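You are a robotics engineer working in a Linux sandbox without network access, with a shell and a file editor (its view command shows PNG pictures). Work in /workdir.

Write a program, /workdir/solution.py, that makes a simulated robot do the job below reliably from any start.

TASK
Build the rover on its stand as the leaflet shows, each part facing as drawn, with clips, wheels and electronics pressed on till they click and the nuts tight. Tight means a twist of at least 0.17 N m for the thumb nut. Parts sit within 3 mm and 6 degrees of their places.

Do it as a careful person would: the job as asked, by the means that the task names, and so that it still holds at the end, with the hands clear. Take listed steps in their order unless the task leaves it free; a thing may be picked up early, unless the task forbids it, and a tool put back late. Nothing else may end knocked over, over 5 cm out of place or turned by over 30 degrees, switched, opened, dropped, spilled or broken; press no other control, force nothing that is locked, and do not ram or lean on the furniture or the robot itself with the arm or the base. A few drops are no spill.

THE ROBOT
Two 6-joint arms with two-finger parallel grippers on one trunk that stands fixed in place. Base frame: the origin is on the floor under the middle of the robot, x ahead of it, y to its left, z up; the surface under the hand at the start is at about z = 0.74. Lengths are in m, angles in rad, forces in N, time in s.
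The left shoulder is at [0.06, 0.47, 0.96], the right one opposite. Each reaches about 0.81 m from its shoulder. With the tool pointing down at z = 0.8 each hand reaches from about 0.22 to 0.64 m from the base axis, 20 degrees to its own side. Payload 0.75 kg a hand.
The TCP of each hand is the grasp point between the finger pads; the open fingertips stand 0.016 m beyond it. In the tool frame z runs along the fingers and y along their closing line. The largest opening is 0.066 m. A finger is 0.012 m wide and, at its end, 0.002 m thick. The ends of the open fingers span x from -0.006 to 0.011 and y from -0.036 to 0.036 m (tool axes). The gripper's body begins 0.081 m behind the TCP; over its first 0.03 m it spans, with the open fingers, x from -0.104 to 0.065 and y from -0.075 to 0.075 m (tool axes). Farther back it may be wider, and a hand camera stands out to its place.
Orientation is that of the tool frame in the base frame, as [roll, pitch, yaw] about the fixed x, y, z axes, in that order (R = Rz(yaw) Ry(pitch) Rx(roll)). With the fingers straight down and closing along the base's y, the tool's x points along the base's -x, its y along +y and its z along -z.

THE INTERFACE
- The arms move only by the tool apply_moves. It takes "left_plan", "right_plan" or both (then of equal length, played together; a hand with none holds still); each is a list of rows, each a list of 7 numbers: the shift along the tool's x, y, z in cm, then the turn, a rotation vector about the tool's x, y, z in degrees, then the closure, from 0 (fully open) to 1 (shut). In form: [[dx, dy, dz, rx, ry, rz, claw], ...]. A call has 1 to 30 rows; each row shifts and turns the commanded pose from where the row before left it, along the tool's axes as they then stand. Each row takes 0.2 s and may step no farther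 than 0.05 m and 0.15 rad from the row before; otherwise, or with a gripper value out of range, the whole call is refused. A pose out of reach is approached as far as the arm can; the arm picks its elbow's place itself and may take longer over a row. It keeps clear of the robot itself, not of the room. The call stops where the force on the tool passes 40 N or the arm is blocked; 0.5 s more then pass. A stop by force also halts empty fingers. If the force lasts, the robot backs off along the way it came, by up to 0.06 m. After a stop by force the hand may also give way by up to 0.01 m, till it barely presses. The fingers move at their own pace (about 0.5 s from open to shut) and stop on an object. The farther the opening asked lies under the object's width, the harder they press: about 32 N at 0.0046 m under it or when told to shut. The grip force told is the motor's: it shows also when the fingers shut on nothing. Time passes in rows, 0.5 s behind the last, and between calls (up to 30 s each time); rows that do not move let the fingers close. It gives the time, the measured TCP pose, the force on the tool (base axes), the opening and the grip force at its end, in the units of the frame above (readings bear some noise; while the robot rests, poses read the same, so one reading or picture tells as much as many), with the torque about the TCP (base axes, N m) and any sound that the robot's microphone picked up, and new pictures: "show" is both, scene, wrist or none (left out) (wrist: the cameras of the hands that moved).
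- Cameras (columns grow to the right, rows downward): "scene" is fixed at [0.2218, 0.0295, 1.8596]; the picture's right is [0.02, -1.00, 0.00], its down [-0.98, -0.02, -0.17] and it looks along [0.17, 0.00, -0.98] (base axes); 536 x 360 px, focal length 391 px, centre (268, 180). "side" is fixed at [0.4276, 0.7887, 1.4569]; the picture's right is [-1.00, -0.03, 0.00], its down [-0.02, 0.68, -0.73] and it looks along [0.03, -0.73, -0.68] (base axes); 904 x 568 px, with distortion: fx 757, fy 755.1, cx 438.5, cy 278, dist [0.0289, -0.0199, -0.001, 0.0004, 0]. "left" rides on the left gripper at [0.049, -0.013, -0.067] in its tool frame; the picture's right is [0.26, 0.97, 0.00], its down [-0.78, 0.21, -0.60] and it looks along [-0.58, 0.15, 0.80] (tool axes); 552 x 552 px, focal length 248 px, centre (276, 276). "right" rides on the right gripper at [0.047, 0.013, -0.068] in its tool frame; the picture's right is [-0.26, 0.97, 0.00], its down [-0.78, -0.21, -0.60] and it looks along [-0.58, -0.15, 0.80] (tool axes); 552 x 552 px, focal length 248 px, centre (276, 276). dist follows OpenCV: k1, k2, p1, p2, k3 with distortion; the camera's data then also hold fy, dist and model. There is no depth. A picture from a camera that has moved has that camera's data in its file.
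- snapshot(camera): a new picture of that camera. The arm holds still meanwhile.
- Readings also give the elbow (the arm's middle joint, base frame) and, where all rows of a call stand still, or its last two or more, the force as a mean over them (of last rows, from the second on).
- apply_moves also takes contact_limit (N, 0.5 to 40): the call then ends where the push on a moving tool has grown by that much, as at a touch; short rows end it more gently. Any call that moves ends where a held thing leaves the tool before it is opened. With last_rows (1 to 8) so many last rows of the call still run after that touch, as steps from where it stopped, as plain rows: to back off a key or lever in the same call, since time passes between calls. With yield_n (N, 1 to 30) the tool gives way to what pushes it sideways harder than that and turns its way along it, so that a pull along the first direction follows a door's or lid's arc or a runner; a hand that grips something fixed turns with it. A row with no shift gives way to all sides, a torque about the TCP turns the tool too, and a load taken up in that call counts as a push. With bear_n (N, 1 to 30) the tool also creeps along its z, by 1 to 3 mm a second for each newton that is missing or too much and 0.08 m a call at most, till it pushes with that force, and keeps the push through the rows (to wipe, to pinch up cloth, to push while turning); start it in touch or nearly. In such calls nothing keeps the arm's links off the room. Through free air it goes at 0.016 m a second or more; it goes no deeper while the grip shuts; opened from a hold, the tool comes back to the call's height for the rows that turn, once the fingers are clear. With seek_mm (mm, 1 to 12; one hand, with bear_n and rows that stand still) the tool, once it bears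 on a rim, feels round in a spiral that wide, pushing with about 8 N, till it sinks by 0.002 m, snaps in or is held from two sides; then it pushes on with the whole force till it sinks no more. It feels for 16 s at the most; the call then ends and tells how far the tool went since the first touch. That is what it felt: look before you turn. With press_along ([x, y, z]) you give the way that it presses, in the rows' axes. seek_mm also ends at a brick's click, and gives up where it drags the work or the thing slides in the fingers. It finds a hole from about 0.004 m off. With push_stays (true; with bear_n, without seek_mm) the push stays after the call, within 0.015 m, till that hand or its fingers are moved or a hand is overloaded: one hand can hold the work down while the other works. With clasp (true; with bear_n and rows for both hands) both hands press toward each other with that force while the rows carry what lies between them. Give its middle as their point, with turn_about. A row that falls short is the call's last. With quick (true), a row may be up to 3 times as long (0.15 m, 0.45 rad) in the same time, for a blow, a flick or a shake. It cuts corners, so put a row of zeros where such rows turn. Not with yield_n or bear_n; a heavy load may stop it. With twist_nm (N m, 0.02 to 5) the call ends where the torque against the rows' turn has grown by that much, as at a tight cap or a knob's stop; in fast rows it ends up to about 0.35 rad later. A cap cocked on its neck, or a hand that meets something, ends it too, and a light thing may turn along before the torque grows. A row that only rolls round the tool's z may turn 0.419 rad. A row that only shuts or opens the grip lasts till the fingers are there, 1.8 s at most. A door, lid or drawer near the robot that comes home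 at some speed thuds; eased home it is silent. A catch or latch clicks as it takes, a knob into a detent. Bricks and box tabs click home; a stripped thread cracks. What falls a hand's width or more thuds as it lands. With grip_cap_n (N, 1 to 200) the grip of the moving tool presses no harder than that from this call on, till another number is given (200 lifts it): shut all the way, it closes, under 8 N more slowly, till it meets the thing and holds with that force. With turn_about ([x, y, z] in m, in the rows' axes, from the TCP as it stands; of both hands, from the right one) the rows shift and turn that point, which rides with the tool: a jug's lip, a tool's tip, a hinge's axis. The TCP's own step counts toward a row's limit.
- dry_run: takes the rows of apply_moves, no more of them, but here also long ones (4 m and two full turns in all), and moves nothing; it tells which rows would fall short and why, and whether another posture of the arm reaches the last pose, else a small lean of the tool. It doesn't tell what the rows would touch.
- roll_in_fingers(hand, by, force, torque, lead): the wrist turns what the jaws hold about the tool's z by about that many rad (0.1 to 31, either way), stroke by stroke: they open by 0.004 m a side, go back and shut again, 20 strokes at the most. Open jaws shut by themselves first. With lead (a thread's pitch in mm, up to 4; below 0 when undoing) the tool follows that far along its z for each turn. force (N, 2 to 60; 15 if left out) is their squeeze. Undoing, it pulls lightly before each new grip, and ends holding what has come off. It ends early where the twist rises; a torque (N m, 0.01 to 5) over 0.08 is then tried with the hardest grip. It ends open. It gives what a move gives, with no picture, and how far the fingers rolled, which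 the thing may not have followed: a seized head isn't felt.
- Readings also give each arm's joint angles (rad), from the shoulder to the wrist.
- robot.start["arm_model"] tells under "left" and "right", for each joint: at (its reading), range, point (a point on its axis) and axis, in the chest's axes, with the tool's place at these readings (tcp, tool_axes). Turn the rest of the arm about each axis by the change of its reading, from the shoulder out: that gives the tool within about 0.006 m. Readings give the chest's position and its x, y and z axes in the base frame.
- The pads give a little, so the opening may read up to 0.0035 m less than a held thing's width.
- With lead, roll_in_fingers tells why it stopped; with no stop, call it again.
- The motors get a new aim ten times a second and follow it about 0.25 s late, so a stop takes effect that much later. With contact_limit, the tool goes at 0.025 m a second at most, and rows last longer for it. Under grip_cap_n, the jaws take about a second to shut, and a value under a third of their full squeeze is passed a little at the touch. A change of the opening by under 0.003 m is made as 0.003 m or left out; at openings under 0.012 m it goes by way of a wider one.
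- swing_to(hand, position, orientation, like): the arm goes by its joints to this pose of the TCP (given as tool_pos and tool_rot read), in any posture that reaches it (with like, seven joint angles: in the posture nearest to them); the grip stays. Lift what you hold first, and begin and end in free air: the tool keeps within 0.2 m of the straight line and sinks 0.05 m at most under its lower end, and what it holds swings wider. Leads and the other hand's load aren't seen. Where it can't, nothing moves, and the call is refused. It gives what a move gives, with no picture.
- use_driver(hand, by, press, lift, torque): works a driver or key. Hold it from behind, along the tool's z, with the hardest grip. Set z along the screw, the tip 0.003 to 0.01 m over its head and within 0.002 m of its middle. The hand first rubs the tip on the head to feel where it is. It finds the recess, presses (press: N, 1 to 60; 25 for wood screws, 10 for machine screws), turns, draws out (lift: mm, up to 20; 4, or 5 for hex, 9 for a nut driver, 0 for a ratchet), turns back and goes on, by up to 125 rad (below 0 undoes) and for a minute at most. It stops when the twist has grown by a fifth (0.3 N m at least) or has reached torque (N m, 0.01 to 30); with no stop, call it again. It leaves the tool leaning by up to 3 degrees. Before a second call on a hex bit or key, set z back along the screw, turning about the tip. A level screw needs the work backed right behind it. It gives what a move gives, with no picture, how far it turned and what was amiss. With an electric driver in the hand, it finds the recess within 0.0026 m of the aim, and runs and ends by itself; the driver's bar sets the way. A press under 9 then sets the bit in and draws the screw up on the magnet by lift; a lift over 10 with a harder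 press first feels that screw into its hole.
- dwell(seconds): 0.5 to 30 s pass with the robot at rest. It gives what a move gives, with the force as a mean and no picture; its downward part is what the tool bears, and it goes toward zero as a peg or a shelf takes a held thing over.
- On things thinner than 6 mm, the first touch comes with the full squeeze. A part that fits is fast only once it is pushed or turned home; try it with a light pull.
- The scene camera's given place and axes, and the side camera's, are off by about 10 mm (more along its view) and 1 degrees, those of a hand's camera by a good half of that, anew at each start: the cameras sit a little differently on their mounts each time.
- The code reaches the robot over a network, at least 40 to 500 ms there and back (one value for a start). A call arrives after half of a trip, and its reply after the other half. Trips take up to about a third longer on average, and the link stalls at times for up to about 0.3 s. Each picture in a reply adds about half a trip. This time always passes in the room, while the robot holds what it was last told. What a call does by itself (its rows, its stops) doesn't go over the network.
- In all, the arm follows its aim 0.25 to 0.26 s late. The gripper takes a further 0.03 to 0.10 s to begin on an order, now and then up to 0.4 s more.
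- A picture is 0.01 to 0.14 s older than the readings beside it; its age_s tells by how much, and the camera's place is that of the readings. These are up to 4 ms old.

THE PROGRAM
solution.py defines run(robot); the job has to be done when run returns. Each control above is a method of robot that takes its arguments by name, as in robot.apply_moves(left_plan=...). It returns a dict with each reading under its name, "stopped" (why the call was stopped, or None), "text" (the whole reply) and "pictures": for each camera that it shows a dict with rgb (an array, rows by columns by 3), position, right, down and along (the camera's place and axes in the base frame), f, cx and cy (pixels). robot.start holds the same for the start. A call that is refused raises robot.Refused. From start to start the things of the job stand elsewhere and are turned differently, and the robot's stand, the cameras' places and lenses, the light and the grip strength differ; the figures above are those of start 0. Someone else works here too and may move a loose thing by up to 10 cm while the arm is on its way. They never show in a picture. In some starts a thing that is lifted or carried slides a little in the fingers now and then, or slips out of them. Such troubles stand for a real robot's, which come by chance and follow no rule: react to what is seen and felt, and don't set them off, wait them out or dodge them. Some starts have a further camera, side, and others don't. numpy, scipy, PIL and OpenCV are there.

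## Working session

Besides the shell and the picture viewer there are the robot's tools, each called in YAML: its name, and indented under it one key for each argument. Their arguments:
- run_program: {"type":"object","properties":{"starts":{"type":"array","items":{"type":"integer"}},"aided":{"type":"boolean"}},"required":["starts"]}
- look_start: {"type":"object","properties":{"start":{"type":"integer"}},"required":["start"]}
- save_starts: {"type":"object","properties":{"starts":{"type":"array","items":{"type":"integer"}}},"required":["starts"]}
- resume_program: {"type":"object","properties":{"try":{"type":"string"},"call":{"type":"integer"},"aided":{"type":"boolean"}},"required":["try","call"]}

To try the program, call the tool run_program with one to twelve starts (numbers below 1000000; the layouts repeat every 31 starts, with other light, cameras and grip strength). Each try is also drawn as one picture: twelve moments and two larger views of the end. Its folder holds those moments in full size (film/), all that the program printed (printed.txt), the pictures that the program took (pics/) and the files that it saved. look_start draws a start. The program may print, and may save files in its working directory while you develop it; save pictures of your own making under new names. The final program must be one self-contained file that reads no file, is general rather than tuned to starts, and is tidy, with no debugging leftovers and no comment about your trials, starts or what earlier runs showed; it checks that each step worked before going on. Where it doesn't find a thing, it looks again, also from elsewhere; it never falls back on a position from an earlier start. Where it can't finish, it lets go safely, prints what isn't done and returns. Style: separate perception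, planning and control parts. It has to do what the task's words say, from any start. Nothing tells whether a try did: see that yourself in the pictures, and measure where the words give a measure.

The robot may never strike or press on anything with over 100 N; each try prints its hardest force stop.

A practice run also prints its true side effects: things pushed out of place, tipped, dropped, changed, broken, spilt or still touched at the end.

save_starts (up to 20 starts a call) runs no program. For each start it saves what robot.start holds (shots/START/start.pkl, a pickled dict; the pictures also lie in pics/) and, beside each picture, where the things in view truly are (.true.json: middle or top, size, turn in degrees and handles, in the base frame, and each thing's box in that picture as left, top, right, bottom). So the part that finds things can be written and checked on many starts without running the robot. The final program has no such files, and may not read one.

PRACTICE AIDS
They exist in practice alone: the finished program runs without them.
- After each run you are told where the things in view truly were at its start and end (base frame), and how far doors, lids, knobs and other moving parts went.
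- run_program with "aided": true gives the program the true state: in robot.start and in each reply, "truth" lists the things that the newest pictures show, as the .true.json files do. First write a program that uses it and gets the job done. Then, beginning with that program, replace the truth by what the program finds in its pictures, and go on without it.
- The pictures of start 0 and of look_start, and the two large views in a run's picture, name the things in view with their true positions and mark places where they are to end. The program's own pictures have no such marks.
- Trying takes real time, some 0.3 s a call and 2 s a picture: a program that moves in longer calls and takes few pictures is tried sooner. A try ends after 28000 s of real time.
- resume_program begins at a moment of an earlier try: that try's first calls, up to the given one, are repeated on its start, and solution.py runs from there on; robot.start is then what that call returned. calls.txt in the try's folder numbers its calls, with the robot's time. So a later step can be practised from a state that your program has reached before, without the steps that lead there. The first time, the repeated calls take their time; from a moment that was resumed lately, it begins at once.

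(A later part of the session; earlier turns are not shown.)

```bash
cd /workdir && cat src/d_map.py src/e_finder.py
```

```text
# ======================================================================================
# Perception: the map of the table, and the arms' calibration against it
# ======================================================================================

def soften(information, covariance):
    """Information that is left when a further error is added."""
    return np.linalg.solve(np.eye(6) + information @ covariance, information)


class Calibration:
    """What parts one arm's readings from the truth: joint offsets, bending under weight and the camera's mount."""

    SPREAD = np.r_[np.array([1.2, 1.2, 1.2, 2, 2, 3.5]) * DEG, 1e-6, 0.0015, 0.003, 0.01, 0.015, 1e-6,
                   [7] * 3, [0.7 * DEG] * 3]
    LOCAL_SPREAD = np.array([1.2, 1.2, 1.5, 3, 3, 4]) / 1000

    def __init__(self, chain, mount):
        self.chain, self.first_mount = chain, mount
        self.values, self.prior = np.zeros(18), np.diag(self.SPREAD ** -2)
        self.local, self.local_doubt, self.locality = np.zeros(6), np.diag(self.LOCAL_SPREAD ** 2), np.zeros(6)

    def nearness(self, q):
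        """How much the local offsets, which come from the last pictures, still say about a posture."""
        return np.exp(-(((q - self.locality) / [0.5, 0.5, 0.5, 1.2, 1.0, 2.0]) ** 2).sum(-1, keepdims=True))

    def error(self, q, local=True):
        return self.values[:6] + self.values[6:12] * self.chain.links(q)[2] + local * self.nearness(q) * self.local

    def true(self, reading):
        return reading + self.error(reading)

    def reading(self, q):
        return q - self.error(q - self.values[:6])

    def mount(self):
        return twist(self.values[12:], FINGERTIP) @ self.first_mount

    def camera(self, reading):
        return self.chain.tool(self.true(reading)) @ self.mount()

    def slopes(self, readings, points):
        """How points that ride with the camera move and turn with each value."""
        origins, axes, torque, T = self.chain.links(readings + self.error(readings, local=False))
        joints = carried_along(points[:, None], origins, axes)
        tool_axes, tip = T[:, :3, :3].transpose(0, 2, 1), T[:, :3, :3] @ FINGERTIP + T[:, :3, 3]
        shifts = np.concatenate([tool_axes, 0 * tool_axes], -1)
        slopes = [joints, joints * torque[..., None], shifts, carried_along(points[:, None], tip[:, None], tool_axes)]
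        return T @ self.mount(), np.concatenate(slopes, 1).transpose(0, 2, 1)

    def localise(self, reading, terms):
        """Updates the local offsets by the slopes, weights and misses of one picture's sightings."""
        kept = 0.93 * self.nearness(reading)
        information = np.linalg.inv(kept ** 2 * self.local_doubt + (1 - kept ** 2) * np.diag(self.LOCAL_SPREAD ** 2))
        pull = information @ (kept * self.local)
        for slope, weights, miss in terms:
            information, pull = information + slope.T @ weights @ slope, pull + slope.T @ weights @ miss
        self.local_doubt, self.locality = np.linalg.inv(information), reading
        self.local = self.local_doubt @ pull

    def find_fingers(self, pictures):
        """Takes the camera's mount from where the open fingers show, against the background of several pictures."""
        view = copy.copy(pictures[0])
        view.levels, view.hidden = np.mean([p.levels for p in pictures], 0).astype(np.uint16), 0 * view.hidden
        fingers, fits = Thing(finger_shape(OPENING), np.eye(4)), []
        for depth in (-12, -6, 0, 6, 12):
            view.T = self.first_mount
            for _, T in match_poses(view, fingers.shape, [pose(view.T[:3, 2] * depth)], 20, level=False):
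                view.T = inv(T) @ self.first_mount
                fit = Fit([(view, fingers)], [Tie(view, 7, 0.6 * DEG)]).run(8)
                fits.append((fit.quality(fingers)[0], view.T, fit.information))
        quality, self.first_mount, information = max(fits, key=lambda entry: entry[0])
        note("fingers", round(quality, 2), self.first_mount[:3, 3])  #D
        L = lever(self.first_mount[:3, 3] - FINGERTIP)
        self.prior[12:, 12:] = soften(L.T @ information @ L, np.diag(np.repeat([0.3, 0.4 * DEG], 3) ** 2))


class WristPicture(Picture):
    """A picture from a hand's camera, with the fingers left out."""

    def __init__(self, data, calibration, reading, opening, holding):
        super().__init__(data)
        self.calibration, self.reading, self.opening, self.holding = calibration, reading, opening, holding
        self.screen()

    def place(self):
        self.T = self.calibration.camera(self.reading)

    def screen(self):
        self.place()
        tool = inv(self.calibration.mount())
        joints = self.calibration.chain.links(self.calibration.true(self.reading))[0][1:4]
        limbs = [Thing(limb_shape(), pose(a, turn_onto(EZ, b - a))) for a, b in zip(joints, joints[1:])]
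        self.hidden = self.cover([Thing(finger_root_shape(self.opening), self.T @ tool), *limbs], 10)
        if self.holding:
            self.riders = [Thing(finger_shape(self.opening, 0.7), tool)]
        else:
            self.hidden |= self.cover([Thing(finger_shape(self.opening, 0.7), self.T @ tool)], 2)


class Part(Thing):
    """A thing of a known kind. seat: where it sits on the rover; levels: poses that tell its height and lean there."""

    def __init__(self, kind, T, seat=None, levels=None):
        super().__init__(kind.shape, T)
        self.kind, self.body, self.seat, self.levels, self.absences = kind, kind.body, seat, levels, 0

    def middle(self):
        return apply(self.T, self.shape.centre)

    def loose(self):
        return self.kind in KIT and self.seat is None

    def solid(self):
        return Thing(self.body, self.T, self)


class Load(Part):
    """A part in a hand. Its poses are in the tool's frame; the anchor is where it was when last it moved there."""

    def __init__(self, kind, T, grip, width):
        """grip: the tool's pose in the part's frame with the pinched faces flat between the fingers."""
        super().__init__(kind, T)
        self.anchor, self.pinch, self.across, self.width = self.T, apply(grip, PAD), grip[:3, 1], width

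    def settle(self, picture, others):
        """Takes its pose from a picture in which the fingers have just shut on it where it lay."""
        tool = picture.T @ inv(picture.calibration.mount())
        centred = pose((0, -apply(self.T, self.pinch)[1], 0)) @ self.T
        results = []
        for T in (centred, spin(self.squaring(), PAD) @ centred):
            thing = Thing(self.shape, tool @ T)
            ties = [Tie(thing, (1.5, 1.5, 0.4), np.array([1, 1, 4]) * DEG, at=pose(apply(tool, PAD)))]
            results.append((Fit([(picture, thing)], ties, others).run(8, 500).quality(thing)[0], inv(tool) @ thing.T))
        quality, T = max(results, key=lambda entry: entry[0])
        note("settle", round(quality, 2), gap(self.T, T) * [1, 1, 1, 57, 57, 57], "pinch at", apply(T, self.pinch))  #D
        self.T = self.anchor = T

    def squaring(self):
        """The turn by which the fingers bring the pinched faces flat against themselves."""
        return rotvec(turn_onto(self.T[:3, :3] @ self.across, EY))

    def follow(self, picture, others):
        """Takes its pose from a picture, allowing for a slip. Returns how well the picture bears it out."""
        tool = picture.T @ inv(picture.calibration.mount())

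        def fit(T, shift, turn, reach):
            thing = Thing(self.shape, tool @ T)
            ties = [Tie(thing, shift, np.array(turn) * DEG, at=tool @ pose(PAD))]
            return Fit([(picture, thing)], ties, others).run(reach, 500).quality(thing)[0], inv(tool) @ thing.T

        firm = fit(self.anchor, 0.3, 0.4, 3)
        slipped = fit(self.anchor, (3, 0.5, 3), (1.5, 8, 1.5), 10)
        if max(firm[0], slipped[0]) < 0.4:
            tries = [pose(shift) @ spin(angle * DEG * EY, PAD) @ self.anchor
                     for angle in (-24, -12, 0, 12, 24) for shift in (0 * EZ, 5 * EZ)]
            slipped = max([slipped] + [fit(T, (4, 0.5, 4), (2, 8, 2), 12) for T in tries], key=lambda entry: entry[0])
        quality, self.T = firm
        if slipped[0] > max(firm[0] + 0.04, 0.3):
            quality, self.T = slipped
            note("SLIP", gap(self.anchor, self.T) * [1, 1, 1, 57, 57, 57], round(firm[0], 2), round(quality, 2))  #D
            self.anchor = self.T
        note("load", self.kind.name, round(quality, 2), gap(self.anchor, self.T) * [1, 1, 1, 57, 57, 57], "free", gap(self.anchor, slipped[1]) * [1, 1, 1, 57, 57, 57], round(slipped[0], 2))  #D
        picture.riders.append(Thing(self.body, inv(picture.calibration.mount()) @ self.T))
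        return quality


class Sighting:
    """Where one picture shows a part, relative to the camera."""

    def __init__(self, outline, part):
        picture = outline.picture
        self.calibration, self.reading, self.part = picture.calibration, picture.reading, part
        self.seen, information = outline.evidence()
        ray = inv(self.seen)[:3, 3] - part.shape.centre
        extent = np.ptp(picture.project(outline.points()), axis=0).mean() + 1
        floor = np.diag(np.repeat([0.2 + 0.001 * norm(ray), 0.2 * DEG + 0.3 / extent], 3) ** 2)
        floor[:3, :3] += np.outer(ray, ray) * (0.5 / extent) ** 2
        if part.kind.axle is not None:
            floor[3:, 3:] += 1e4 * np.outer(part.kind.axle, part.kind.axle)
        self.information = soften(information, floor)

    def repeated_by(self, picture):
        return picture.calibration is self.calibration and np.abs(picture.reading - self.reading).max() < 0.15


class World:
    """What stands where, as far as the pictures have told."""

    def __init__(self, calibrations):
        self.calibrations, self.sightings = calibrations, []
        self.parts, self.clutter, self.table = [], [Thing(trunk_shape(), np.eye(4))], np.zeros((0, 3))

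    def of(self, kind):
        return [part for part in self.parts if part.kind is kind]

    def add(self, part):
        """Enters a part that was found. The table reaches at least that far, and a cradle under it will stay."""
        self.parts.append(part)
        self.table = np.vstack([self.table, part.middle()])
        if part.kind.cradle and abs(part.T[2, 3] - part.kind.perches[0][2, 3]) < 2.5:
            heading = rot(np.arctan2(part.T[1, 0], part.T[0, 0]) * EZ)
            self.clutter.append(Thing(part.kind.cradle, pose((*part.T[:2, 3], TABLE_Z), heading)))

    def remove(self, part):
        self.parts.remove(part)

    def moved(self, part, T):
        """Gives a part a new pose; its earlier sightings stay with the old one."""
        ghost = copy.copy(part)
        for sighting in self.sightings:
            sighting.part = ghost if sighting.part is part else sighting.part
        part.T, part.absences = T, 0

    def obstacles(self, without=None, clutter=True):
        return [part.solid() for part in self.parts if part is not without] + self.clutter * clutter

    def register(self, picture, reach=4, parts=None, slack=1.0):
        """Sets a picture's camera by the known parts in it, and notes where it shows them. Returns their qualities."""
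        parts = [part for part in (self.parts if parts is None else parts)
                 if picture.share_seen(part) > 0.15 and norm(part.middle() - picture.T[:3, 3]) < 12 * part.shape.radius + 200]
        stand_ins = [Thing(part.shape, part.T) for part in parts]
        ties = [Tie(picture, 2 * slack, 0.4 * DEG * slack)] + [Tie(thing, slack, slack * DEG) for thing in stand_ins]
        others = [part for part in self.parts if part not in parts]
        fit = Fit([(picture, thing) for thing in stand_ins], ties, others).run(reach, 400)
        qualities = {}
        for part, outline in zip(parts, fit.outlines):
            if outline.weight.sum() > 6:
                qualities[part] = outline.quality()
                if qualities[part] > 0.4:
                    self.sightings = [s for s in self.sightings if not (s.part is part and s.repeated_by(picture))]
                    self.sightings.append(Sighting(outline, part))
                    part.absences = 0
                elif qualities[part] < 0.2 and outline.weight.sum() > 15:
                    part.absences += 1
        return qualities

    def observe(self, picture, focus, thorough):
        """Corrects the arm's pose by a picture, going mainly by one part; if thorough, also the whole map."""
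        qualities = self.register(picture)
        if thorough:
            self.adjust(1)
        sightings = [sighting for sighting in self.sightings if sighting.reading is picture.reading]
        doubt = np.diag(np.repeat([0.5, 0.5 * DEG], 3) ** 2)
        picture.calibration.localise(picture.reading, [
            (-slope[:, :6], weights if part is focus else soften(weights, doubt), miss)
            for part, slope, weights, miss in self.terms(sightings, 6.0)])
        picture.place()
        note("observe", " ".join(f"{'*' * (s.part is focus)}{s.part.kind.name[:5]}:{qualities[s.part]:.2f}({s.miss[0]:.1f},{s.miss[1]:.1f},{s.miss[2]:.1f})" for s in sightings), "low", [(p.kind.name[:5], round(q, 2)) for p, q in qualities.items() if q <= 0.4], "local", picture.calibration.local * 1000)  #D
        return qualities

    def adjust(self, rounds=3):
        """Finds the calibrations and the parts' poses that agree best with all sightings."""
        parts = list(dict.fromkeys(sighting.part for sighting in self.sightings))
        first = 18 * len(self.calibrations)
        slots = {part: first + 6 * k + np.arange(6) for k, part in enumerate(parts)}
        for turn in range(rounds):
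            leniency = 4.0 * 3 ** (rounds - 1 - turn)
            information, pull = np.zeros((first + 6 * len(parts),) * 2), np.zeros(first + 6 * len(parts))
            for number, calibration in enumerate(self.calibrations):
                own = 18 * number + np.arange(18)
                information[np.ix_(own, own)] += calibration.prior
                pull[own] -= calibration.prior @ calibration.values
                sightings = [sighting for sighting in self.sightings if sighting.calibration is calibration]
                for part, slope, weights, miss in self.terms(sightings, leniency):
                    index = np.r_[own, slots[part]]
                    information[np.ix_(index, index)] += slope.T @ weights @ slope
                    pull[index] -= slope.T @ weights @ miss
            for part, index in slots.items():
                weights, miss = self.lying(part, leniency)
                information[index, index] += weights + np.repeat([30.0, 0.3], 3) ** -2
                pull[index] += weights * miss
            change = np.linalg.solve(information, pull)
            for number, calibration in enumerate(self.calibrations):
                calibration.values = calibration.values + change[18 * number:18 * number + 18]
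            for part, index in slots.items():
                part.T = twist(change[index], part.T[:3, 3]) @ part.T

    @staticmethod
    def terms(sightings, leniency):
        """For each of some sightings by one arm: its part, and the slope, weights and size of its miss."""
        if not sightings:
            return
        cameras, slopes = sightings[0].calibration.slopes(np.array([s.reading for s in sightings]),
                                                          np.array([s.part.T[:3, 3] for s in sightings]))
        for sighting, camera, slope in zip(sightings, cameras, slopes):
            seen = camera @ sighting.seen
            T = sighting.part.T if sighting.part.kind.axle is None else sighting.part.kind.nearest(sighting.part.T, seen)
            axes = np.kron(np.eye(2), seen[:3, :3])
            miss, weights = gap(seen, T), axes @ sighting.information @ axes.T
            sighting.miss, sighting.chi = miss, miss @ weights @ miss  #D
            yield sighting.part, np.c_[-slope, np.eye(6)], weights / (1 + miss @ weights @ miss / leniency ** 2), miss

    @staticmethod
    def lying(part, leniency):
        """Weights and misses of a part's height and lean, if it seems to lie flat."""
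        miss = gap(part.T, part.kind.settled(part.T, part.levels))
        weights = np.array([0, 0, 0.3 ** -2, (0.2 * DEG) ** -2, (0.2 * DEG) ** -2, 0])
        if part.kind not in (STAND, LEAFLET):
            weights = weights / (1 + weights @ miss ** 2 / (1.5 * leniency) ** 2) ** 2
        return weights, miss


# ======================================================================================
# Perception: finding things
# ======================================================================================

def placed(T, x, y, yaw):
    return pose((x, y, 0), rot(yaw * EZ)) @ T


def find_fixture(picture, kind, xs, ys, yaws, others=()):
    """The quality and pose of the best place for a large, upright thing around the points of a grid."""
    found, lying = [], (kind.rests + kind.perches)[0]
    for x, y in itertools.product(xs, ys):
        poses = [placed(lying, x, y, yaw * DEG) for yaw in yaws]
        found += match_poses(picture, kind.shape, poses, 0.6 * (xs[1] - xs[0]), others)[:1]
    results = [(0.0, None)]
    for _, T in sorted(found, key=lambda entry: -entry[0])[:5]:
        part = Part(kind, T)
        fit = Fit([(picture, part)], [Tie(part, (15, 15, 3), (DEG, DEG, 0.1))], others).run(6, 300)
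        quality, length = fit.quality(part)
        results.append((quality * length / (length + 30), part.T))
    return max(results, key=lambda entry: entry[0])


def find_leaflet(picture):
    return find_fixture(picture, LEAFLET, (580, 700, 820), range(-240, 241, 120), range(-28, 29, 4))


def find_stand(picture, others):
    return find_fixture(picture, STAND, (380, 480, 580), range(-200, 201, 100), range(-120, -59, 6), others)


def blobs(picture, mask, height, least, most):
    """Places over the table of the patches of a mask whose area, in square mm, lies in a range."""
    _, _, stats, middles = cv2.connectedComponentsWithStats(mask.astype(np.uint8))
    spots = picture.on_level(middles[1:], TABLE_Z + height)
    rays = spots - picture.T[:3, 3]
    depth = rays @ picture.T[:3, 2]
    area = stats[1:, 4] * (depth / picture.f) ** 2 * depth / np.linalg.norm(rays, axis=1)
    return spots[(area > least) & (area < most) & (np.abs(spots[:, 0] - 520) < 340) & (np.abs(spots[:, 1]) < 720)]


def follow_up(picture, part, reach, others):
    """Finds a known part in a picture whose camera is only roughly known, and moves the camera to suit."""
    poses = [spin(yaw * DEG * EZ, part.middle()) @ part.T for yaw in range(-9, 10, 3)]
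    poses = [pose(unit(part.middle() - picture.T[:3, 3]) * depth) @ T for T in poses for depth in (-14, 0, 14)]
    first, results = picture.T, [(0.0, picture.T)]
    for _, T in match_poses(picture, part.shape, poses, reach, level=False)[:3]:
        picture.T = part.T @ inv(T) @ first
        fit = Fit([(picture, part)], [Tie(picture, 15, 4 * DEG)], others).run(10, 400)
        results.append((fit.quality(part)[0], picture.T))
    quality, picture.T = max(results, key=lambda entry: entry[0])
    return quality


def spoked_side(wheel, pictures):
    """Above 0 if the pictures show the wheel's dark cut-outs on its +x side and none on the other one."""
    a, votes = np.arange(48) * np.pi / 24, 0.0
    for picture, side in itertools.product(pictures, SIDES):
        ring = apply(wheel.T, along("x", 15.8 * np.cos(a), 15.8 * np.sin(a), 12.8 * side))
        to_eye, uv = picture.T[:3, 3] - ring.mean(0), picture.project(ring)
        facing = side * wheel.T[:3, 0] @ unit(to_eye)
        if facing > 0.2 and picture.shows(uv).all():
            colours = picture.sample(uv[None])[0]
            yellow = colours[:, :2].mean(1) - colours[:, 2]
            ripple = abs(yellow @ np.exp(6j * a)) / (np.abs(yellow).sum() + 0.1)
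            votes += side * facing / norm(to_eye) * (ripple - 0.12)
    note("spoked side", round(votes * 1000, 2))  #D
    return votes


class Finder:
    """Finds loose parts in a set of wrist pictures: patches of colour suggest places, models confirm them."""

    def __init__(self, world, pictures):
        self.world, self.pictures = world, pictures
        self.masks = {picture: self.classify(picture) for picture in pictures}

    @staticmethod
    def classify(picture):
        """A bit for each material that a pixel may show. Metal: all that stands out; hole: small, enclosed dark spots."""
        colours = picture.levels / picture.SCALE
        likely = likeness(colours) > 0.35
        level = np.clip(colours.min(-1) * 128, 0, 255).astype(np.uint8)
        around = cv2.medianBlur(level, 25).astype(np.float32)
        odd = (np.abs(level - around) > 0.11 * around + 2).astype(np.uint8)
        likely[..., MATERIAL["metal"]] = cv2.morphologyEx(odd, cv2.MORPH_CLOSE, np.ones((5, 5), np.uint8))
        grey, rims = colours.mean(-1), []
        for a in np.arange(12) * np.pi / 6:
            spoke = cv2.line(np.zeros((13, 13), np.uint8), (6, 6), (round(6 + 6 * np.cos(a)), round(6 + 6 * np.sin(a))), 1)
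            rims.append(cv2.dilate(grey, spoke))
        rim = np.min(rims, axis=0)
        likely[..., MATERIAL["hole"]] = (grey < 0.8 * rim) & (rim > 0.7)
        return (likely @ (1 << np.arange(len(MATERIALS)))).astype(np.uint16)

    def unexplained(self, picture, material):
        parts = [part for part in self.world.parts if material == "wood" or part.kind not in HOLDERS + [STAND]]
        free = (picture.hidden | picture.cover(parts, 2)) == 0
        return free & (self.masks[picture] >> MATERIAL[material] & 1 > 0)

    def seeds(self, kind):
        """Places where several pictures show a patch that could be of this kind, the likeliest first."""
        seeds = []
        for material, least, most, height in kind.clues:
            spots = np.vstack([blobs(picture, self.unexplained(picture, material), height, least, most)
                               for picture in self.pictures])
            radius, worth = (7, 2) if material == "hole" else (8 + 0.4 * kind.shape.radius, 1)
            while len(spots):
                near = np.linalg.norm(spots[:, None] - spots, axis=-1) < radius
                group = near[near.sum(1).argmax()]
                seeds.append((1 + worth * (int(group.sum()) - 1), np.median(spots[group], axis=0)))
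                spots = spots[~group]
        return sorted(seeds, key=lambda seed: -seed[0])

    def best_views(self, part, count):
        """The pictures that show a part largest and least hidden."""
        worth = []
        for picture in self.pictures:
            seen, eye = picture.share_seen(part), picture.T[:3, 3]
            if seen > 0.3:
                points = apply(part.T, part.shape.points[::len(part.shape.points) // 12])
                hits = cast([other for other in self.world.parts if other is not part], eye, unit(points - eye))[0]
                seen *= (hits > np.linalg.norm(points - eye, axis=1)).mean()
                worth.append((seen ** 2 / norm(part.middle() - eye), picture))
        worth.sort(key=lambda entry: -entry[0])
        return [picture for value, picture in worth[:count] if value > 0.25 * worth[0][0]]

    def examine(self, kind, spot):
        """The quality and the part that best explain a place."""
        views = self.best_views(Part(kind, placed(kind.stances()[0], *spot[:2], 0)), 5)
        poses = [placed(T, *spot[:2], 0) for T in kind.stances()]
        guesses = []
        for picture in views[:2]:
            ranked = match_poses(picture, kind.shape, poses, 8 + 0.22 * kind.shape.radius, self.world.parts)
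            for _, T in distinct(kind, ranked, 4):
                part = Part(kind, T)
                fit = Fit([(view, part) for view in views[:3]], [self.tie(part)], self.world.parts)
                fit.run(12 if kind is DECK else 5, 130)
                guesses.append((self.rating(fit, part), part.T))
        results = [(0.0, None)]
        for _, T in distinct(kind, sorted(guesses, key=lambda entry: -entry[0]), 3):
            part = Part(kind, T)
            fit = Fit([(view, part) for view in views], [self.tie(part)], self.world.parts).run(3, 400)
            results.append((self.rating(fit, part), part))
        note("examine", kind.name, spot, len(views), np.array([r[0] for r in results[1:]]))  #D
        quality, part = max(results, key=lambda entry: entry[0])
        if part and kind is WHEEL and spoked_side(part, self.best_views(part, 8)) < 0:
            part.T = part.T @ spin(np.pi * EZ)
        return quality, part

    @staticmethod
    def tie(part):
        if part.kind is DECK:
            return Tie(part, (5, 5, 6), (5 * DEG, 5 * DEG, 0.1))
        return Tie(part, (4, 4, 2 if part.kind is SPACER else 0.7), (0.7 * DEG, 0.7 * DEG, 0.15))

    @staticmethod
    def rating(fit, part):
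        quality, length = fit.quality(part)
        return quality * length / (length + 40)

    def find(self, kind, count):
        """Adds up to so many parts of a kind to the map."""
        found, seeds = [], self.seeds(kind)
        for support, spot in seeds[:count + (2 if kind in HOLDERS else int(300 / (kind.shape.radius ** 0.5 * 5)))]:
            sure = [entry for entry in found if entry[0] > 0.5]
            if len(sure) >= count and (kind not in (BATTERY, BOARD) or support < 0.5 * sure[0][1]):
                break
            if any(norm((part.middle() - spot)[:2]) < 0.8 * kind.shape.radius for _, _, part in found):
                continue
            quality, part = self.examine(kind, spot)
            if quality > 0.4:
                found.append((quality, support, part))
        added = []
        for quality, _, part in sorted(found, key=lambda entry: -entry[0]):
            if len(added) < count and Room(self.world.obstacles(clutter=False)).around(part.solid()) > -3:
                note("found", kind.name, round(quality, 2), part.middle())  #D
                added.append(part)
                self.world.add(part)
        return added

    def tighten(self, parts=None, reach=4):
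        """Lets all pictures correct the map and the calibrations."""
        self.world.sightings = [s for s in self.world.sightings if not any(s.reading is p.reading for p in self.pictures)]
        for picture in self.pictures:
            picture.place()
            self.world.register(picture, reach, parts, reach / 3)
        self.world.adjust()
        for picture in self.pictures:
            picture.place()


def distinct(kind, ranked, count):
    """The first few ranked poses that differ from each other."""
    chosen = []
    for score, T in ranked:
        misses = [gap(kind.nearest(T, other), other) for _, other in chosen]
        if all(norm(miss[:3]) > 4 or norm(miss[3:]) > 25 * DEG for miss in misses):
            chosen.append((score, T))
        if len(chosen) == count:
            break
    return chosen
```

```bash
cd /workdir && cat src/f_planning.py src/f_transfer.py
```

```text
# ======================================================================================
# Planning: room around the hand, routes and viewpoints
# ======================================================================================

FAR = 30.0


def clearance(a, b):
    """The least distance between two things (below 0 if they overlap), or FAR if it is more."""
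    to_a = inv(a.T) @ b.T
    spheres = a.shape.distances(apply(to_a, b.shape.centres)) - b.shape.radii
    near_a, near_b = (spheres < FAR).any(1), (spheres < FAR).any(0)
    if not near_a.any():
        return FAR
    least = FAR
    for shape, chosen, points in ((a.shape, near_a, apply(to_a, b.shape.probes)),
                                  (b.shape, near_b, apply(inv(to_a), a.shape.probes))):
        centres, radii = shape.centres[chosen], shape.radii[chosen, None]
        low, high = np.maximum((centres - radii).min(0), shape.low), np.minimum((centres + radii).max(0), shape.high)
        points = points[((points > low - least) & (points < high + least)).all(1)]
        if len(points):
            least = min(least, float(shape.distances(points, chosen).min()))
    return least


class Room:
    """Tells how much room moving things have among obstacles."""

    def __init__(self, obstacles):
        self.obstacles = obstacles
        corners = [apply(thing.T, thing.shape.corners) for thing in obstacles]
        self.low, self.high = np.array([c.min(0) for c in corners]), np.array([c.max(0) for c in corners])

    def around(self, thing, enough=-np.inf):
        """The least distance to an obstacle; the search ends early once it is under enough."""
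        corners = apply(thing.T, thing.shape.corners)
        apart = np.maximum(self.low - corners.max(0), corners.min(0) - self.high).max(1)
        least = FAR
        for number in np.argsort(apart):
            if apart[number] >= least or least < enough:
                break
            least = min(least, clearance(thing, self.obstacles[number]))
        return least

    def within(self, thing, distance):
        """The obstacles that are nearer than a distance, and how near."""
        corners = apply(thing.T, thing.shape.corners)
        apart = np.maximum(self.low - corners.max(0), corners.min(0) - self.high).max(1)
        pairs = [(self.obstacles[k], clearance(thing, self.obstacles[k])) for k in np.flatnonzero(apart < distance)]
        return [(obstacle, room) for obstacle, room in pairs if room < distance]


def height_over_table(thing):
    return float((thing.shape.corners @ thing.T[2, :3]).min() + thing.T[2, 3] - TABLE_Z)


def straight(chain, T, shift, step=8.0):
    """Postures that move the tool from a pose along a line, as nearly as the joints allow."""
    shares = np.linspace(0, 1, max(2, int(np.ceil(norm(shift) / step)) + 1))
    poses = np.repeat(T[None], len(shares), 0)
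    poses[:, :3, 3] += shares[:, None] * shift
    q = chain.solve(poses)
    q[:, [3, 5]] = np.unwrap(q[:, [3, 5]], axis=0)
    return np.clip(q, chain.LOW + 1e-6, chain.HIGH - 1e-6)


def sweep(start, end, step=20.0):
    """Postures on the way from one to another, about a step apart at the hand."""
    length = np.abs(end - start) @ [600, 600, 500, 150, 250, 110]
    return start + (end - start) * np.linspace(0, 1, int(length / step) + 2)[:, None]


class Router:
    """Finds free ways for a hand and what it holds. Bodies are things placed in the tool's frame."""

    RISES = (0, 45, 90, 150, 230)

    def __init__(self, chain, bodies, room):
        self.chain, self.bodies, self.room = chain, bodies, room

    def margin(self, postures, enough):
        least = FAR
        for T in self.chain.tool(np.array(postures)):
            for body in self.bodies:
                moved = Thing(body.shape, T @ body.T)
                least = min(least, height_over_table(moved), self.room.around(moved, enough))
            if least < enough:
                break
        return least

    def exits(self, q):
        """Ways up from a posture that come no nearer to anything than is safe."""
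        T, needed, ways = self.chain.tool(q), min(self.margin([q], -5) - 1.5, 5), []
        for rise in self.RISES:
            way = np.vstack([q, straight(self.chain, T, rise * EZ, 15)[1:]]) if rise else q[None]
            if rise and (np.abs(np.diff(way, axis=0)).max() > 0.6 or self.margin(way[len(ways[-1]):], needed) < needed):
                break
            ways.append(way)
        return ways

    def route(self, start, end):
        """Legs from one posture to another, or None."""
        pairs = sorted(itertools.product(self.exits(start), self.exits(end)), key=lambda pair: len(pair[0]) + len(pair[1]))
        for wanted, folded in itertools.product((22, 9), (False, True)):
            for up, down in pairs:
                stops = [up[-1], down[-1]]
                if folded:
                    stops[1:1] = [np.r_[q[0], -0.55, 1.9, q[3:]] for q in stops]
                if self.margin(stops, wanted) < wanted:
                    continue
                if all(self.margin(sweep(a, b), wanted) >= wanted for a, b in zip(stops, stops[1:])):
                    return [leg for leg in [up, *zip(stops, stops[1:]), down[::-1]] if len(leg) > 1]
        return None


def search_pattern(way):
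    """Offsets across a direction at which to feel for a seat, in widening rings."""
    R = turn_onto(EZ, way)
    rings = [(0, 2), (0.9, 6), (1.8, 9)]
    return [R @ [radius * np.cos(a), radius * np.sin(a), 0] for radius, count in rings
            for a in np.arange(count) * 2 * np.pi / count]


def viewpoints(chain, mount, target, distance, direction, near, roll=None):
    """Postures, the best first, in which the camera has a point in the clear part of its picture."""
    aim = mount[:3, :3] @ unit([0, -0.38, 1])
    leans = [rot(lean * DEG * np.array([np.cos(a), np.sin(a), 0])) for lean in (0, 10, 20, 30, 42, 55)
             for a in np.arange(12 if lean else 1) * np.pi / 6]
    rolls = turns(2, np.arange(18) * np.pi / 9) @ turn_onto(aim, EZ)
    R = (turn_onto(EZ, direction) @ np.array(leans)[:, None] @ rolls).reshape(-1, 3, 3)
    poses = np.repeat(np.eye(4)[None], len(R), 0)
    poses[:, :3, :3], poses[:, :3, 3] = R, target - R @ (aim * distance + mount[:3, 3])
    q = chain.solve(poses)
    cost = chain.strain(q) + 2.5 * np.arccos(np.clip(R @ aim @ unit(direction), -1, 1))
    cost += 0.1 * np.abs(q - near).sum(1) if roll is None else 0.6 * np.abs(q[:, 5] - roll)
    return [q[k] for k in np.argsort(cost) if np.isfinite(cost[k])]


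# ======================================================================================
# Planning: grasps, and chains of transfers that bring a part to its seat
# ======================================================================================

class Grasp:
    """One way to pinch a kind of part; T is the tool's pose in the part's frame."""

    def __init__(self, T, width, cost):
        self.T, self.width, self.cost = T, width, cost
        self.opening = min(OPENING, round(width + 11))


@functools.lru_cache(maxsize=None)
def grasps_of(kind):
    grasps, itself = [], Thing(kind.body, np.eye(4))
    for (middle, axis, width, cost), sign, step in itertools.product(kind.pinches, SIDES, range(72)):
        y, z = sign * axis, rot(step * 5 * DEG * axis) @ np.roll(axis, 1)
        R = np.c_[np.cross(y, z), y, z]
        grasp = Grasp(pose(middle - R @ PAD, R), width, cost)
        if kind is WHEEL and z[2] > -0.6 or kind.axle is EZ and sign < 0:
            continue
        if (clearance(Thing(gripper_shape("left", grasp.opening), grasp.T), itself) > 0.6
                and clearance(Thing(gripper_shape("left", round(width)), grasp.T), itself) > -0.8):
            grasps.append(grasp)
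    return grasps


class Stop:
    """A pose in which a part is taken up or put down: on the table, or in a seat on a host at a known pose.

    becomes: the stop into which a part sinks when it is let go here.
    """

    def __init__(self, T, seat=None, twists=(0,), becomes=None):
        self.T, self.seat, self.twists, self.becomes = T if seat is None else T @ seat.T, seat, twists, becomes or self
        self.way = -EZ if seat is None else T[:3, :3] @ seat.way
        self.out = -self.way * (25 if seat is None else seat.depth + 5)

    def poses(self, kind):
        """The part's poses that will do here, and their costs. Closing fingers may twist a loose part a little."""
        T = pose(-self.way * 3) @ self.T if self.seat and self.seat.fix == "squeeze" else self.T
        poses = [spin(angle * EZ, apply(T, kind.shape.centre)) @ T @ kind.symmetries for angle in self.twists]
        return np.vstack(poses), np.repeat(np.abs(self.twists) * 15, len(kind.symmetries))


def parking_spots(kind, obstacles, table, shoulders):
    """Roomy places on the table: some that both arms reach, and some that suit each one."""
    cell, corner = 5.0, np.array([150.0, -750.0])
    free = np.zeros((300, 150), np.uint8)

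    def paint(points, value):
        cv2.fillConvexPoly(free, cv2.convexHull(np.rint((points[:, :2] - corner) / cell).astype(np.int32)), value)

    paint(table, 1)
    inside = cv2.distanceTransform(free, cv2.DIST_L2, 5) * cell
    free[:] = 1
    for thing in obstacles:
        paint(apply(thing.T, thing.shape.corners), 0)
    room = np.minimum(cv2.distanceTransform(free, cv2.DIST_L2, 5) * cell, np.where(inside > 0, inside + 25, 0))
    spots = np.moveaxis(np.mgrid[:300, :150][::-1], 0, -1) * cell + corner
    reach = np.linalg.norm(spots[..., None, :] - np.array(shoulders)[:, :2], axis=-1)
    least = np.sort(kind.shape.high - kind.shape.low)[1] / 2 + 8
    worth = np.where(room > least, np.minimum(room - kind.shape.radius, 35), -np.inf)
    chosen = []
    for awkward, count in ((reach.max(-1) - 540, 4), (np.abs(reach[..., 0] - 430) - 60, 3), (np.abs(reach[..., 1] - 430) - 60, 3)):
        score = worth - 0.4 * np.maximum(awkward, 0) - 0.02 * np.abs(spots[..., 1])
        for _ in range(count):
            best = np.unravel_index(score.argmax(), score.shape)
            if np.isfinite(score[best]):
                chosen.append(spots[best])
                score = np.where(np.linalg.norm(spots - spots[best], axis=-1) < 45, -np.inf, score)
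    return chosen


def parking_stops(kind, spots):
    stops = []
    for spot, (number, rest) in itertools.product(spots, enumerate(kind.rests)):
        for T in kind.headings(rest, 18):
            stops.append(Stop(placed(T, *spot, 0)))
            if number in kind.leans:
                stops.append(Stop(kind.grounded(stops[-1].T @ spin(kind.leans[number], kind.shape.centre)), becomes=stops[-1]))
    return stops


class Visit:
    """A hand at a stop: with which grasp, in which tool pose, and which loose parts are in its way."""

    def __init__(self, stop, arm, grasp, T, blockers):
        self.stop, self.arm, self.grasp, self.T, self.blockers = stop, arm, grasp, T, blockers

    def space(self, kind):
        """What the hand and the part take up there."""
        return [Thing(gripper_shape(self.arm.hand, self.grasp.opening), self.T), Thing(kind.body, self.stop.T)]


class Transfers:
    """Searches for the cheapest chain of transfers, testing for collisions only what seems worth it.

    Stops come in the order: start, parking stops, goals. A hold is an arm with a grasp.
    """

    TRANSFER, BLOCKER, UNTESTED = 3.0, 7.0, 0.3

    def __init__(self, kind, holds, start, parking, goals, room, keep_out):
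        self.kind, self.holds, self.room, self.keep_out = kind, holds, room, keep_out
        self.stops, self.goals = [start] + parking + goals, len(goals)
        self.becomes = np.array([self.stops.index(stop.becomes) for stop in self.stops])
        self.grips = np.array([grasp.T for _, grasp in holds])
        self.cost = [self.estimate(stop) + self.UNTESTED for stop in self.stops]
        self.edges, self.tested, self.fits = np.array([cost.min(0) for cost in self.cost]), {}, {}
        self.prices = np.array([grasp.cost for _, grasp in holds]) + self.TRANSFER

    def estimate(self, stop):
        """The cost of each symmetry and hold at a stop, as far as reach and the table decide it."""
        poses, extra = stop.poses(self.kind)
        tools = poses[:, None] @ self.grips
        cost = np.full(tools.shape[:2], np.inf, np.float32)
        for arm in {arm for arm, _ in self.holds}:
            chosen = (tools[..., 2, 2] < -0.4) & (np.abs(tools[..., 2, 1]) < 0.3) & [a is arm for a, _ in self.holds]
            T = tools[chosen]
            raised = T.copy()
            raised[:, :3, 3] += stop.out + 8 * EZ
            q, above = arm.chain.solve(T), arm.chain.solve(raised)
            bulk = np.vstack([solid.corners for solid in gripper_shape(arm.hand, 30).solids[4:]])
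            height = (T[:, 2, :3] @ bulk.T).min(1, initial=np.inf) + T[:, 2, 3] - TABLE_Z
            sight = unit(PAD - arm.calibration.mount()[:3, 3])
            own = (arm.chain.strain(q) + arm.chain.strain(above) / 2 + 1.5 * (1 + T[:, 2, 2]) + 10 * T[:, 2, 1] ** 2
                   + (0.2 if stop.seat is None else 0.6) * (1 - (T[:, 2, :3] @ sight) ** 2))
            cost[chosen] = np.where((height > 6) & (np.abs(q - above).max(1) < 0.8), own, np.inf)
        return cost + extra[:, None]

    def toll(self, things, least, room):
        """The cost of tight room around things, and the loose parts that touch them."""
        cost, blockers = 0.0, set()
        for thing in things:
            for obstacle, distance in room.within(thing, 8):
                if distance >= least:
                    cost = max(cost, 1.5 * ((8 - distance) / 8) ** 2)
                elif obstacle.part is not None and obstacle.part.loose():
                    blockers.add(obstacle.part)
                else:
                    return np.inf, set()
        return cost + self.BLOCKER * len(blockers), blockers

    def test(self, number, symmetry, hold):
        stop, (arm, grasp) = self.stops[number], self.holds[hold]
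        if number not in self.fits:
            parked = [Thing(self.kind.body, stop.T)] if 0 < number < len(self.stops) - self.goals else []
            self.fits[number] = self.toll(parked, 5, self.room)
            self.cost[number] += self.fits[number][0] + self.toll(parked, 8, self.keep_out)[0]
            self.edges[number] = self.cost[number].min(0)
            return
        T, shape = stop.poses(self.kind)[0][symmetry] @ grasp.T, gripper_shape(arm.hand, grasp.opening)
        height = height_over_table(Thing(shape, T))
        cost, blockers = np.inf, set()
        if height > 0.7:
            cost, blockers = self.toll([Thing(shape, pose(rise * EZ) @ T) for rise in (0, 18, 45)], 1.0, self.room)
        self.cost[number][symmetry, hold] += cost + 0.3 * max(0.0, 3 - height) - self.UNTESTED
        self.edges[number, hold] = self.cost[number][:, hold].min()
        self.tested[number, symmetry, hold] = Visit(stop, arm, grasp, T, blockers | self.fits[number][1])

    def cheapest(self, in_hand, fewest):
        """The cost and the stop and hold of each visit of the best chain by the costs known so far."""
        reached, rounds, best = np.r_[0, np.full(len(self.stops) - 1, np.inf)], [], (np.inf, [])
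        for count in range(1, 5):
            taking = reached[:, None] + self.edges[self.becomes]
            if in_hand and count == 1:
                taking[0] = np.r_[0, np.full(len(self.holds) - 1, np.inf)]
            origin = taking.argmin(0)
            putting = taking.min(0) + self.prices + self.edges
            rounds.append((origin, putting.argmin(1)))
            reached = putting.min(1)
            stop = len(self.stops) - self.goals + reached[-self.goals:].argmin()
            if count >= fewest and reached[stop] < best[0]:
                best = (reached[stop], [])
                for origins, holds in rounds[::-1]:
                    hold = holds[stop]
                    best[1][:0] = [(self.becomes[origins[hold]], hold), (stop, hold)]
                    stop = origins[hold]
            reached[0] = reached[-self.goals:] = np.inf
            if reached.min() + self.TRANSFER > best[0]:
                break
        return best

    def search(self, in_hand=False, fewest=1):
        """The cost and the visits of the best chain. in_hand: the first hold has the part already."""
        for _ in range(2500):
            cost, chain = self.cheapest(in_hand, fewest)
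            keys = [(stop, self.cost[stop][:, hold].argmin(), hold) for stop, hold in chain[in_hand:]]
            open_keys = [key for key in keys if key not in self.tested]
            if not open_keys:
                return cost, [self.tested[key] for key in keys]
            for key in open_keys:
                self.test(*key)
        return np.inf, []


def grasp_cost(arms, part, obstacles):
    """How hard it is to take a part up, and put it down again, among these obstacles."""
    holds, stop, room = [(arm, grasp) for arm in arms for grasp in grasps_of(part.kind)], Stop(part.T), Room(obstacles)
    return Transfers(part.kind, holds, stop, [], [stop], room, room).search()[0]


def plan_transfers(world, arms, part, goals, holder=None, aside=False, keep_out=()):
    """The visits that bring a part to one of the goals. holder: the arm that has it; aside: by way of the table."""
    holds = [(arm, grasp) for arm in arms for grasp in grasps_of(part.kind)]
    if holder:
        holds.insert(0, (holder, Grasp(inv(part.T), part.width, 0)))
    obstacles, stand = world.obstacles(part), world.of(STAND)[0]
    keep_out = [Thing(rover_shadow(True), stand.T), *keep_out]
    start = Stop(np.eye(4) if holder else part.T, None, (0,) if part.kind.axle is not None else np.arange(-2, 3) * 7 * DEG)
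    rooms = Room(obstacles), Room(keep_out)
    cost, visits = (np.inf, []) if aside else Transfers(part.kind, holds, start, [], goals, *rooms).search(bool(holder))
    if cost > 2 * Transfers.TRANSFER + 1:
        shoulders = [arm.chain.shoulder for arm in arms]
        spots = parking_spots(part.kind, obstacles + keep_out, world.table, shoulders)
        search = Transfers(part.kind, holds, start, parking_stops(part.kind, spots), goals, *rooms)
        cost, visits = search.search(bool(holder), 1 + aside)
        if cost > 3 * Transfers.TRANSFER + 10:
            fixed = [thing for thing in obstacles if thing.part is None or not thing.part.loose()]
            spots += parking_spots(part.kind, fixed + keep_out, world.table, shoulders)[:4]
            search = Transfers(part.kind, holds, start, parking_stops(part.kind, spots), goals, *rooms)
            cost, visits = search.search(bool(holder), 1 + aside)
    note("plan", part.kind.name, round(float(cost), 1), *[f"| {v.arm.hand[0]} w{v.grasp.width:.0f} {v.stop.T[:3, 3].round()} tilt {angle_between(v.T[:3, 2], -EZ) / DEG:.0f} {[b.kind.name for b in v.blockers] or ''}" for v in visits])  #D
    return cost, visits
```

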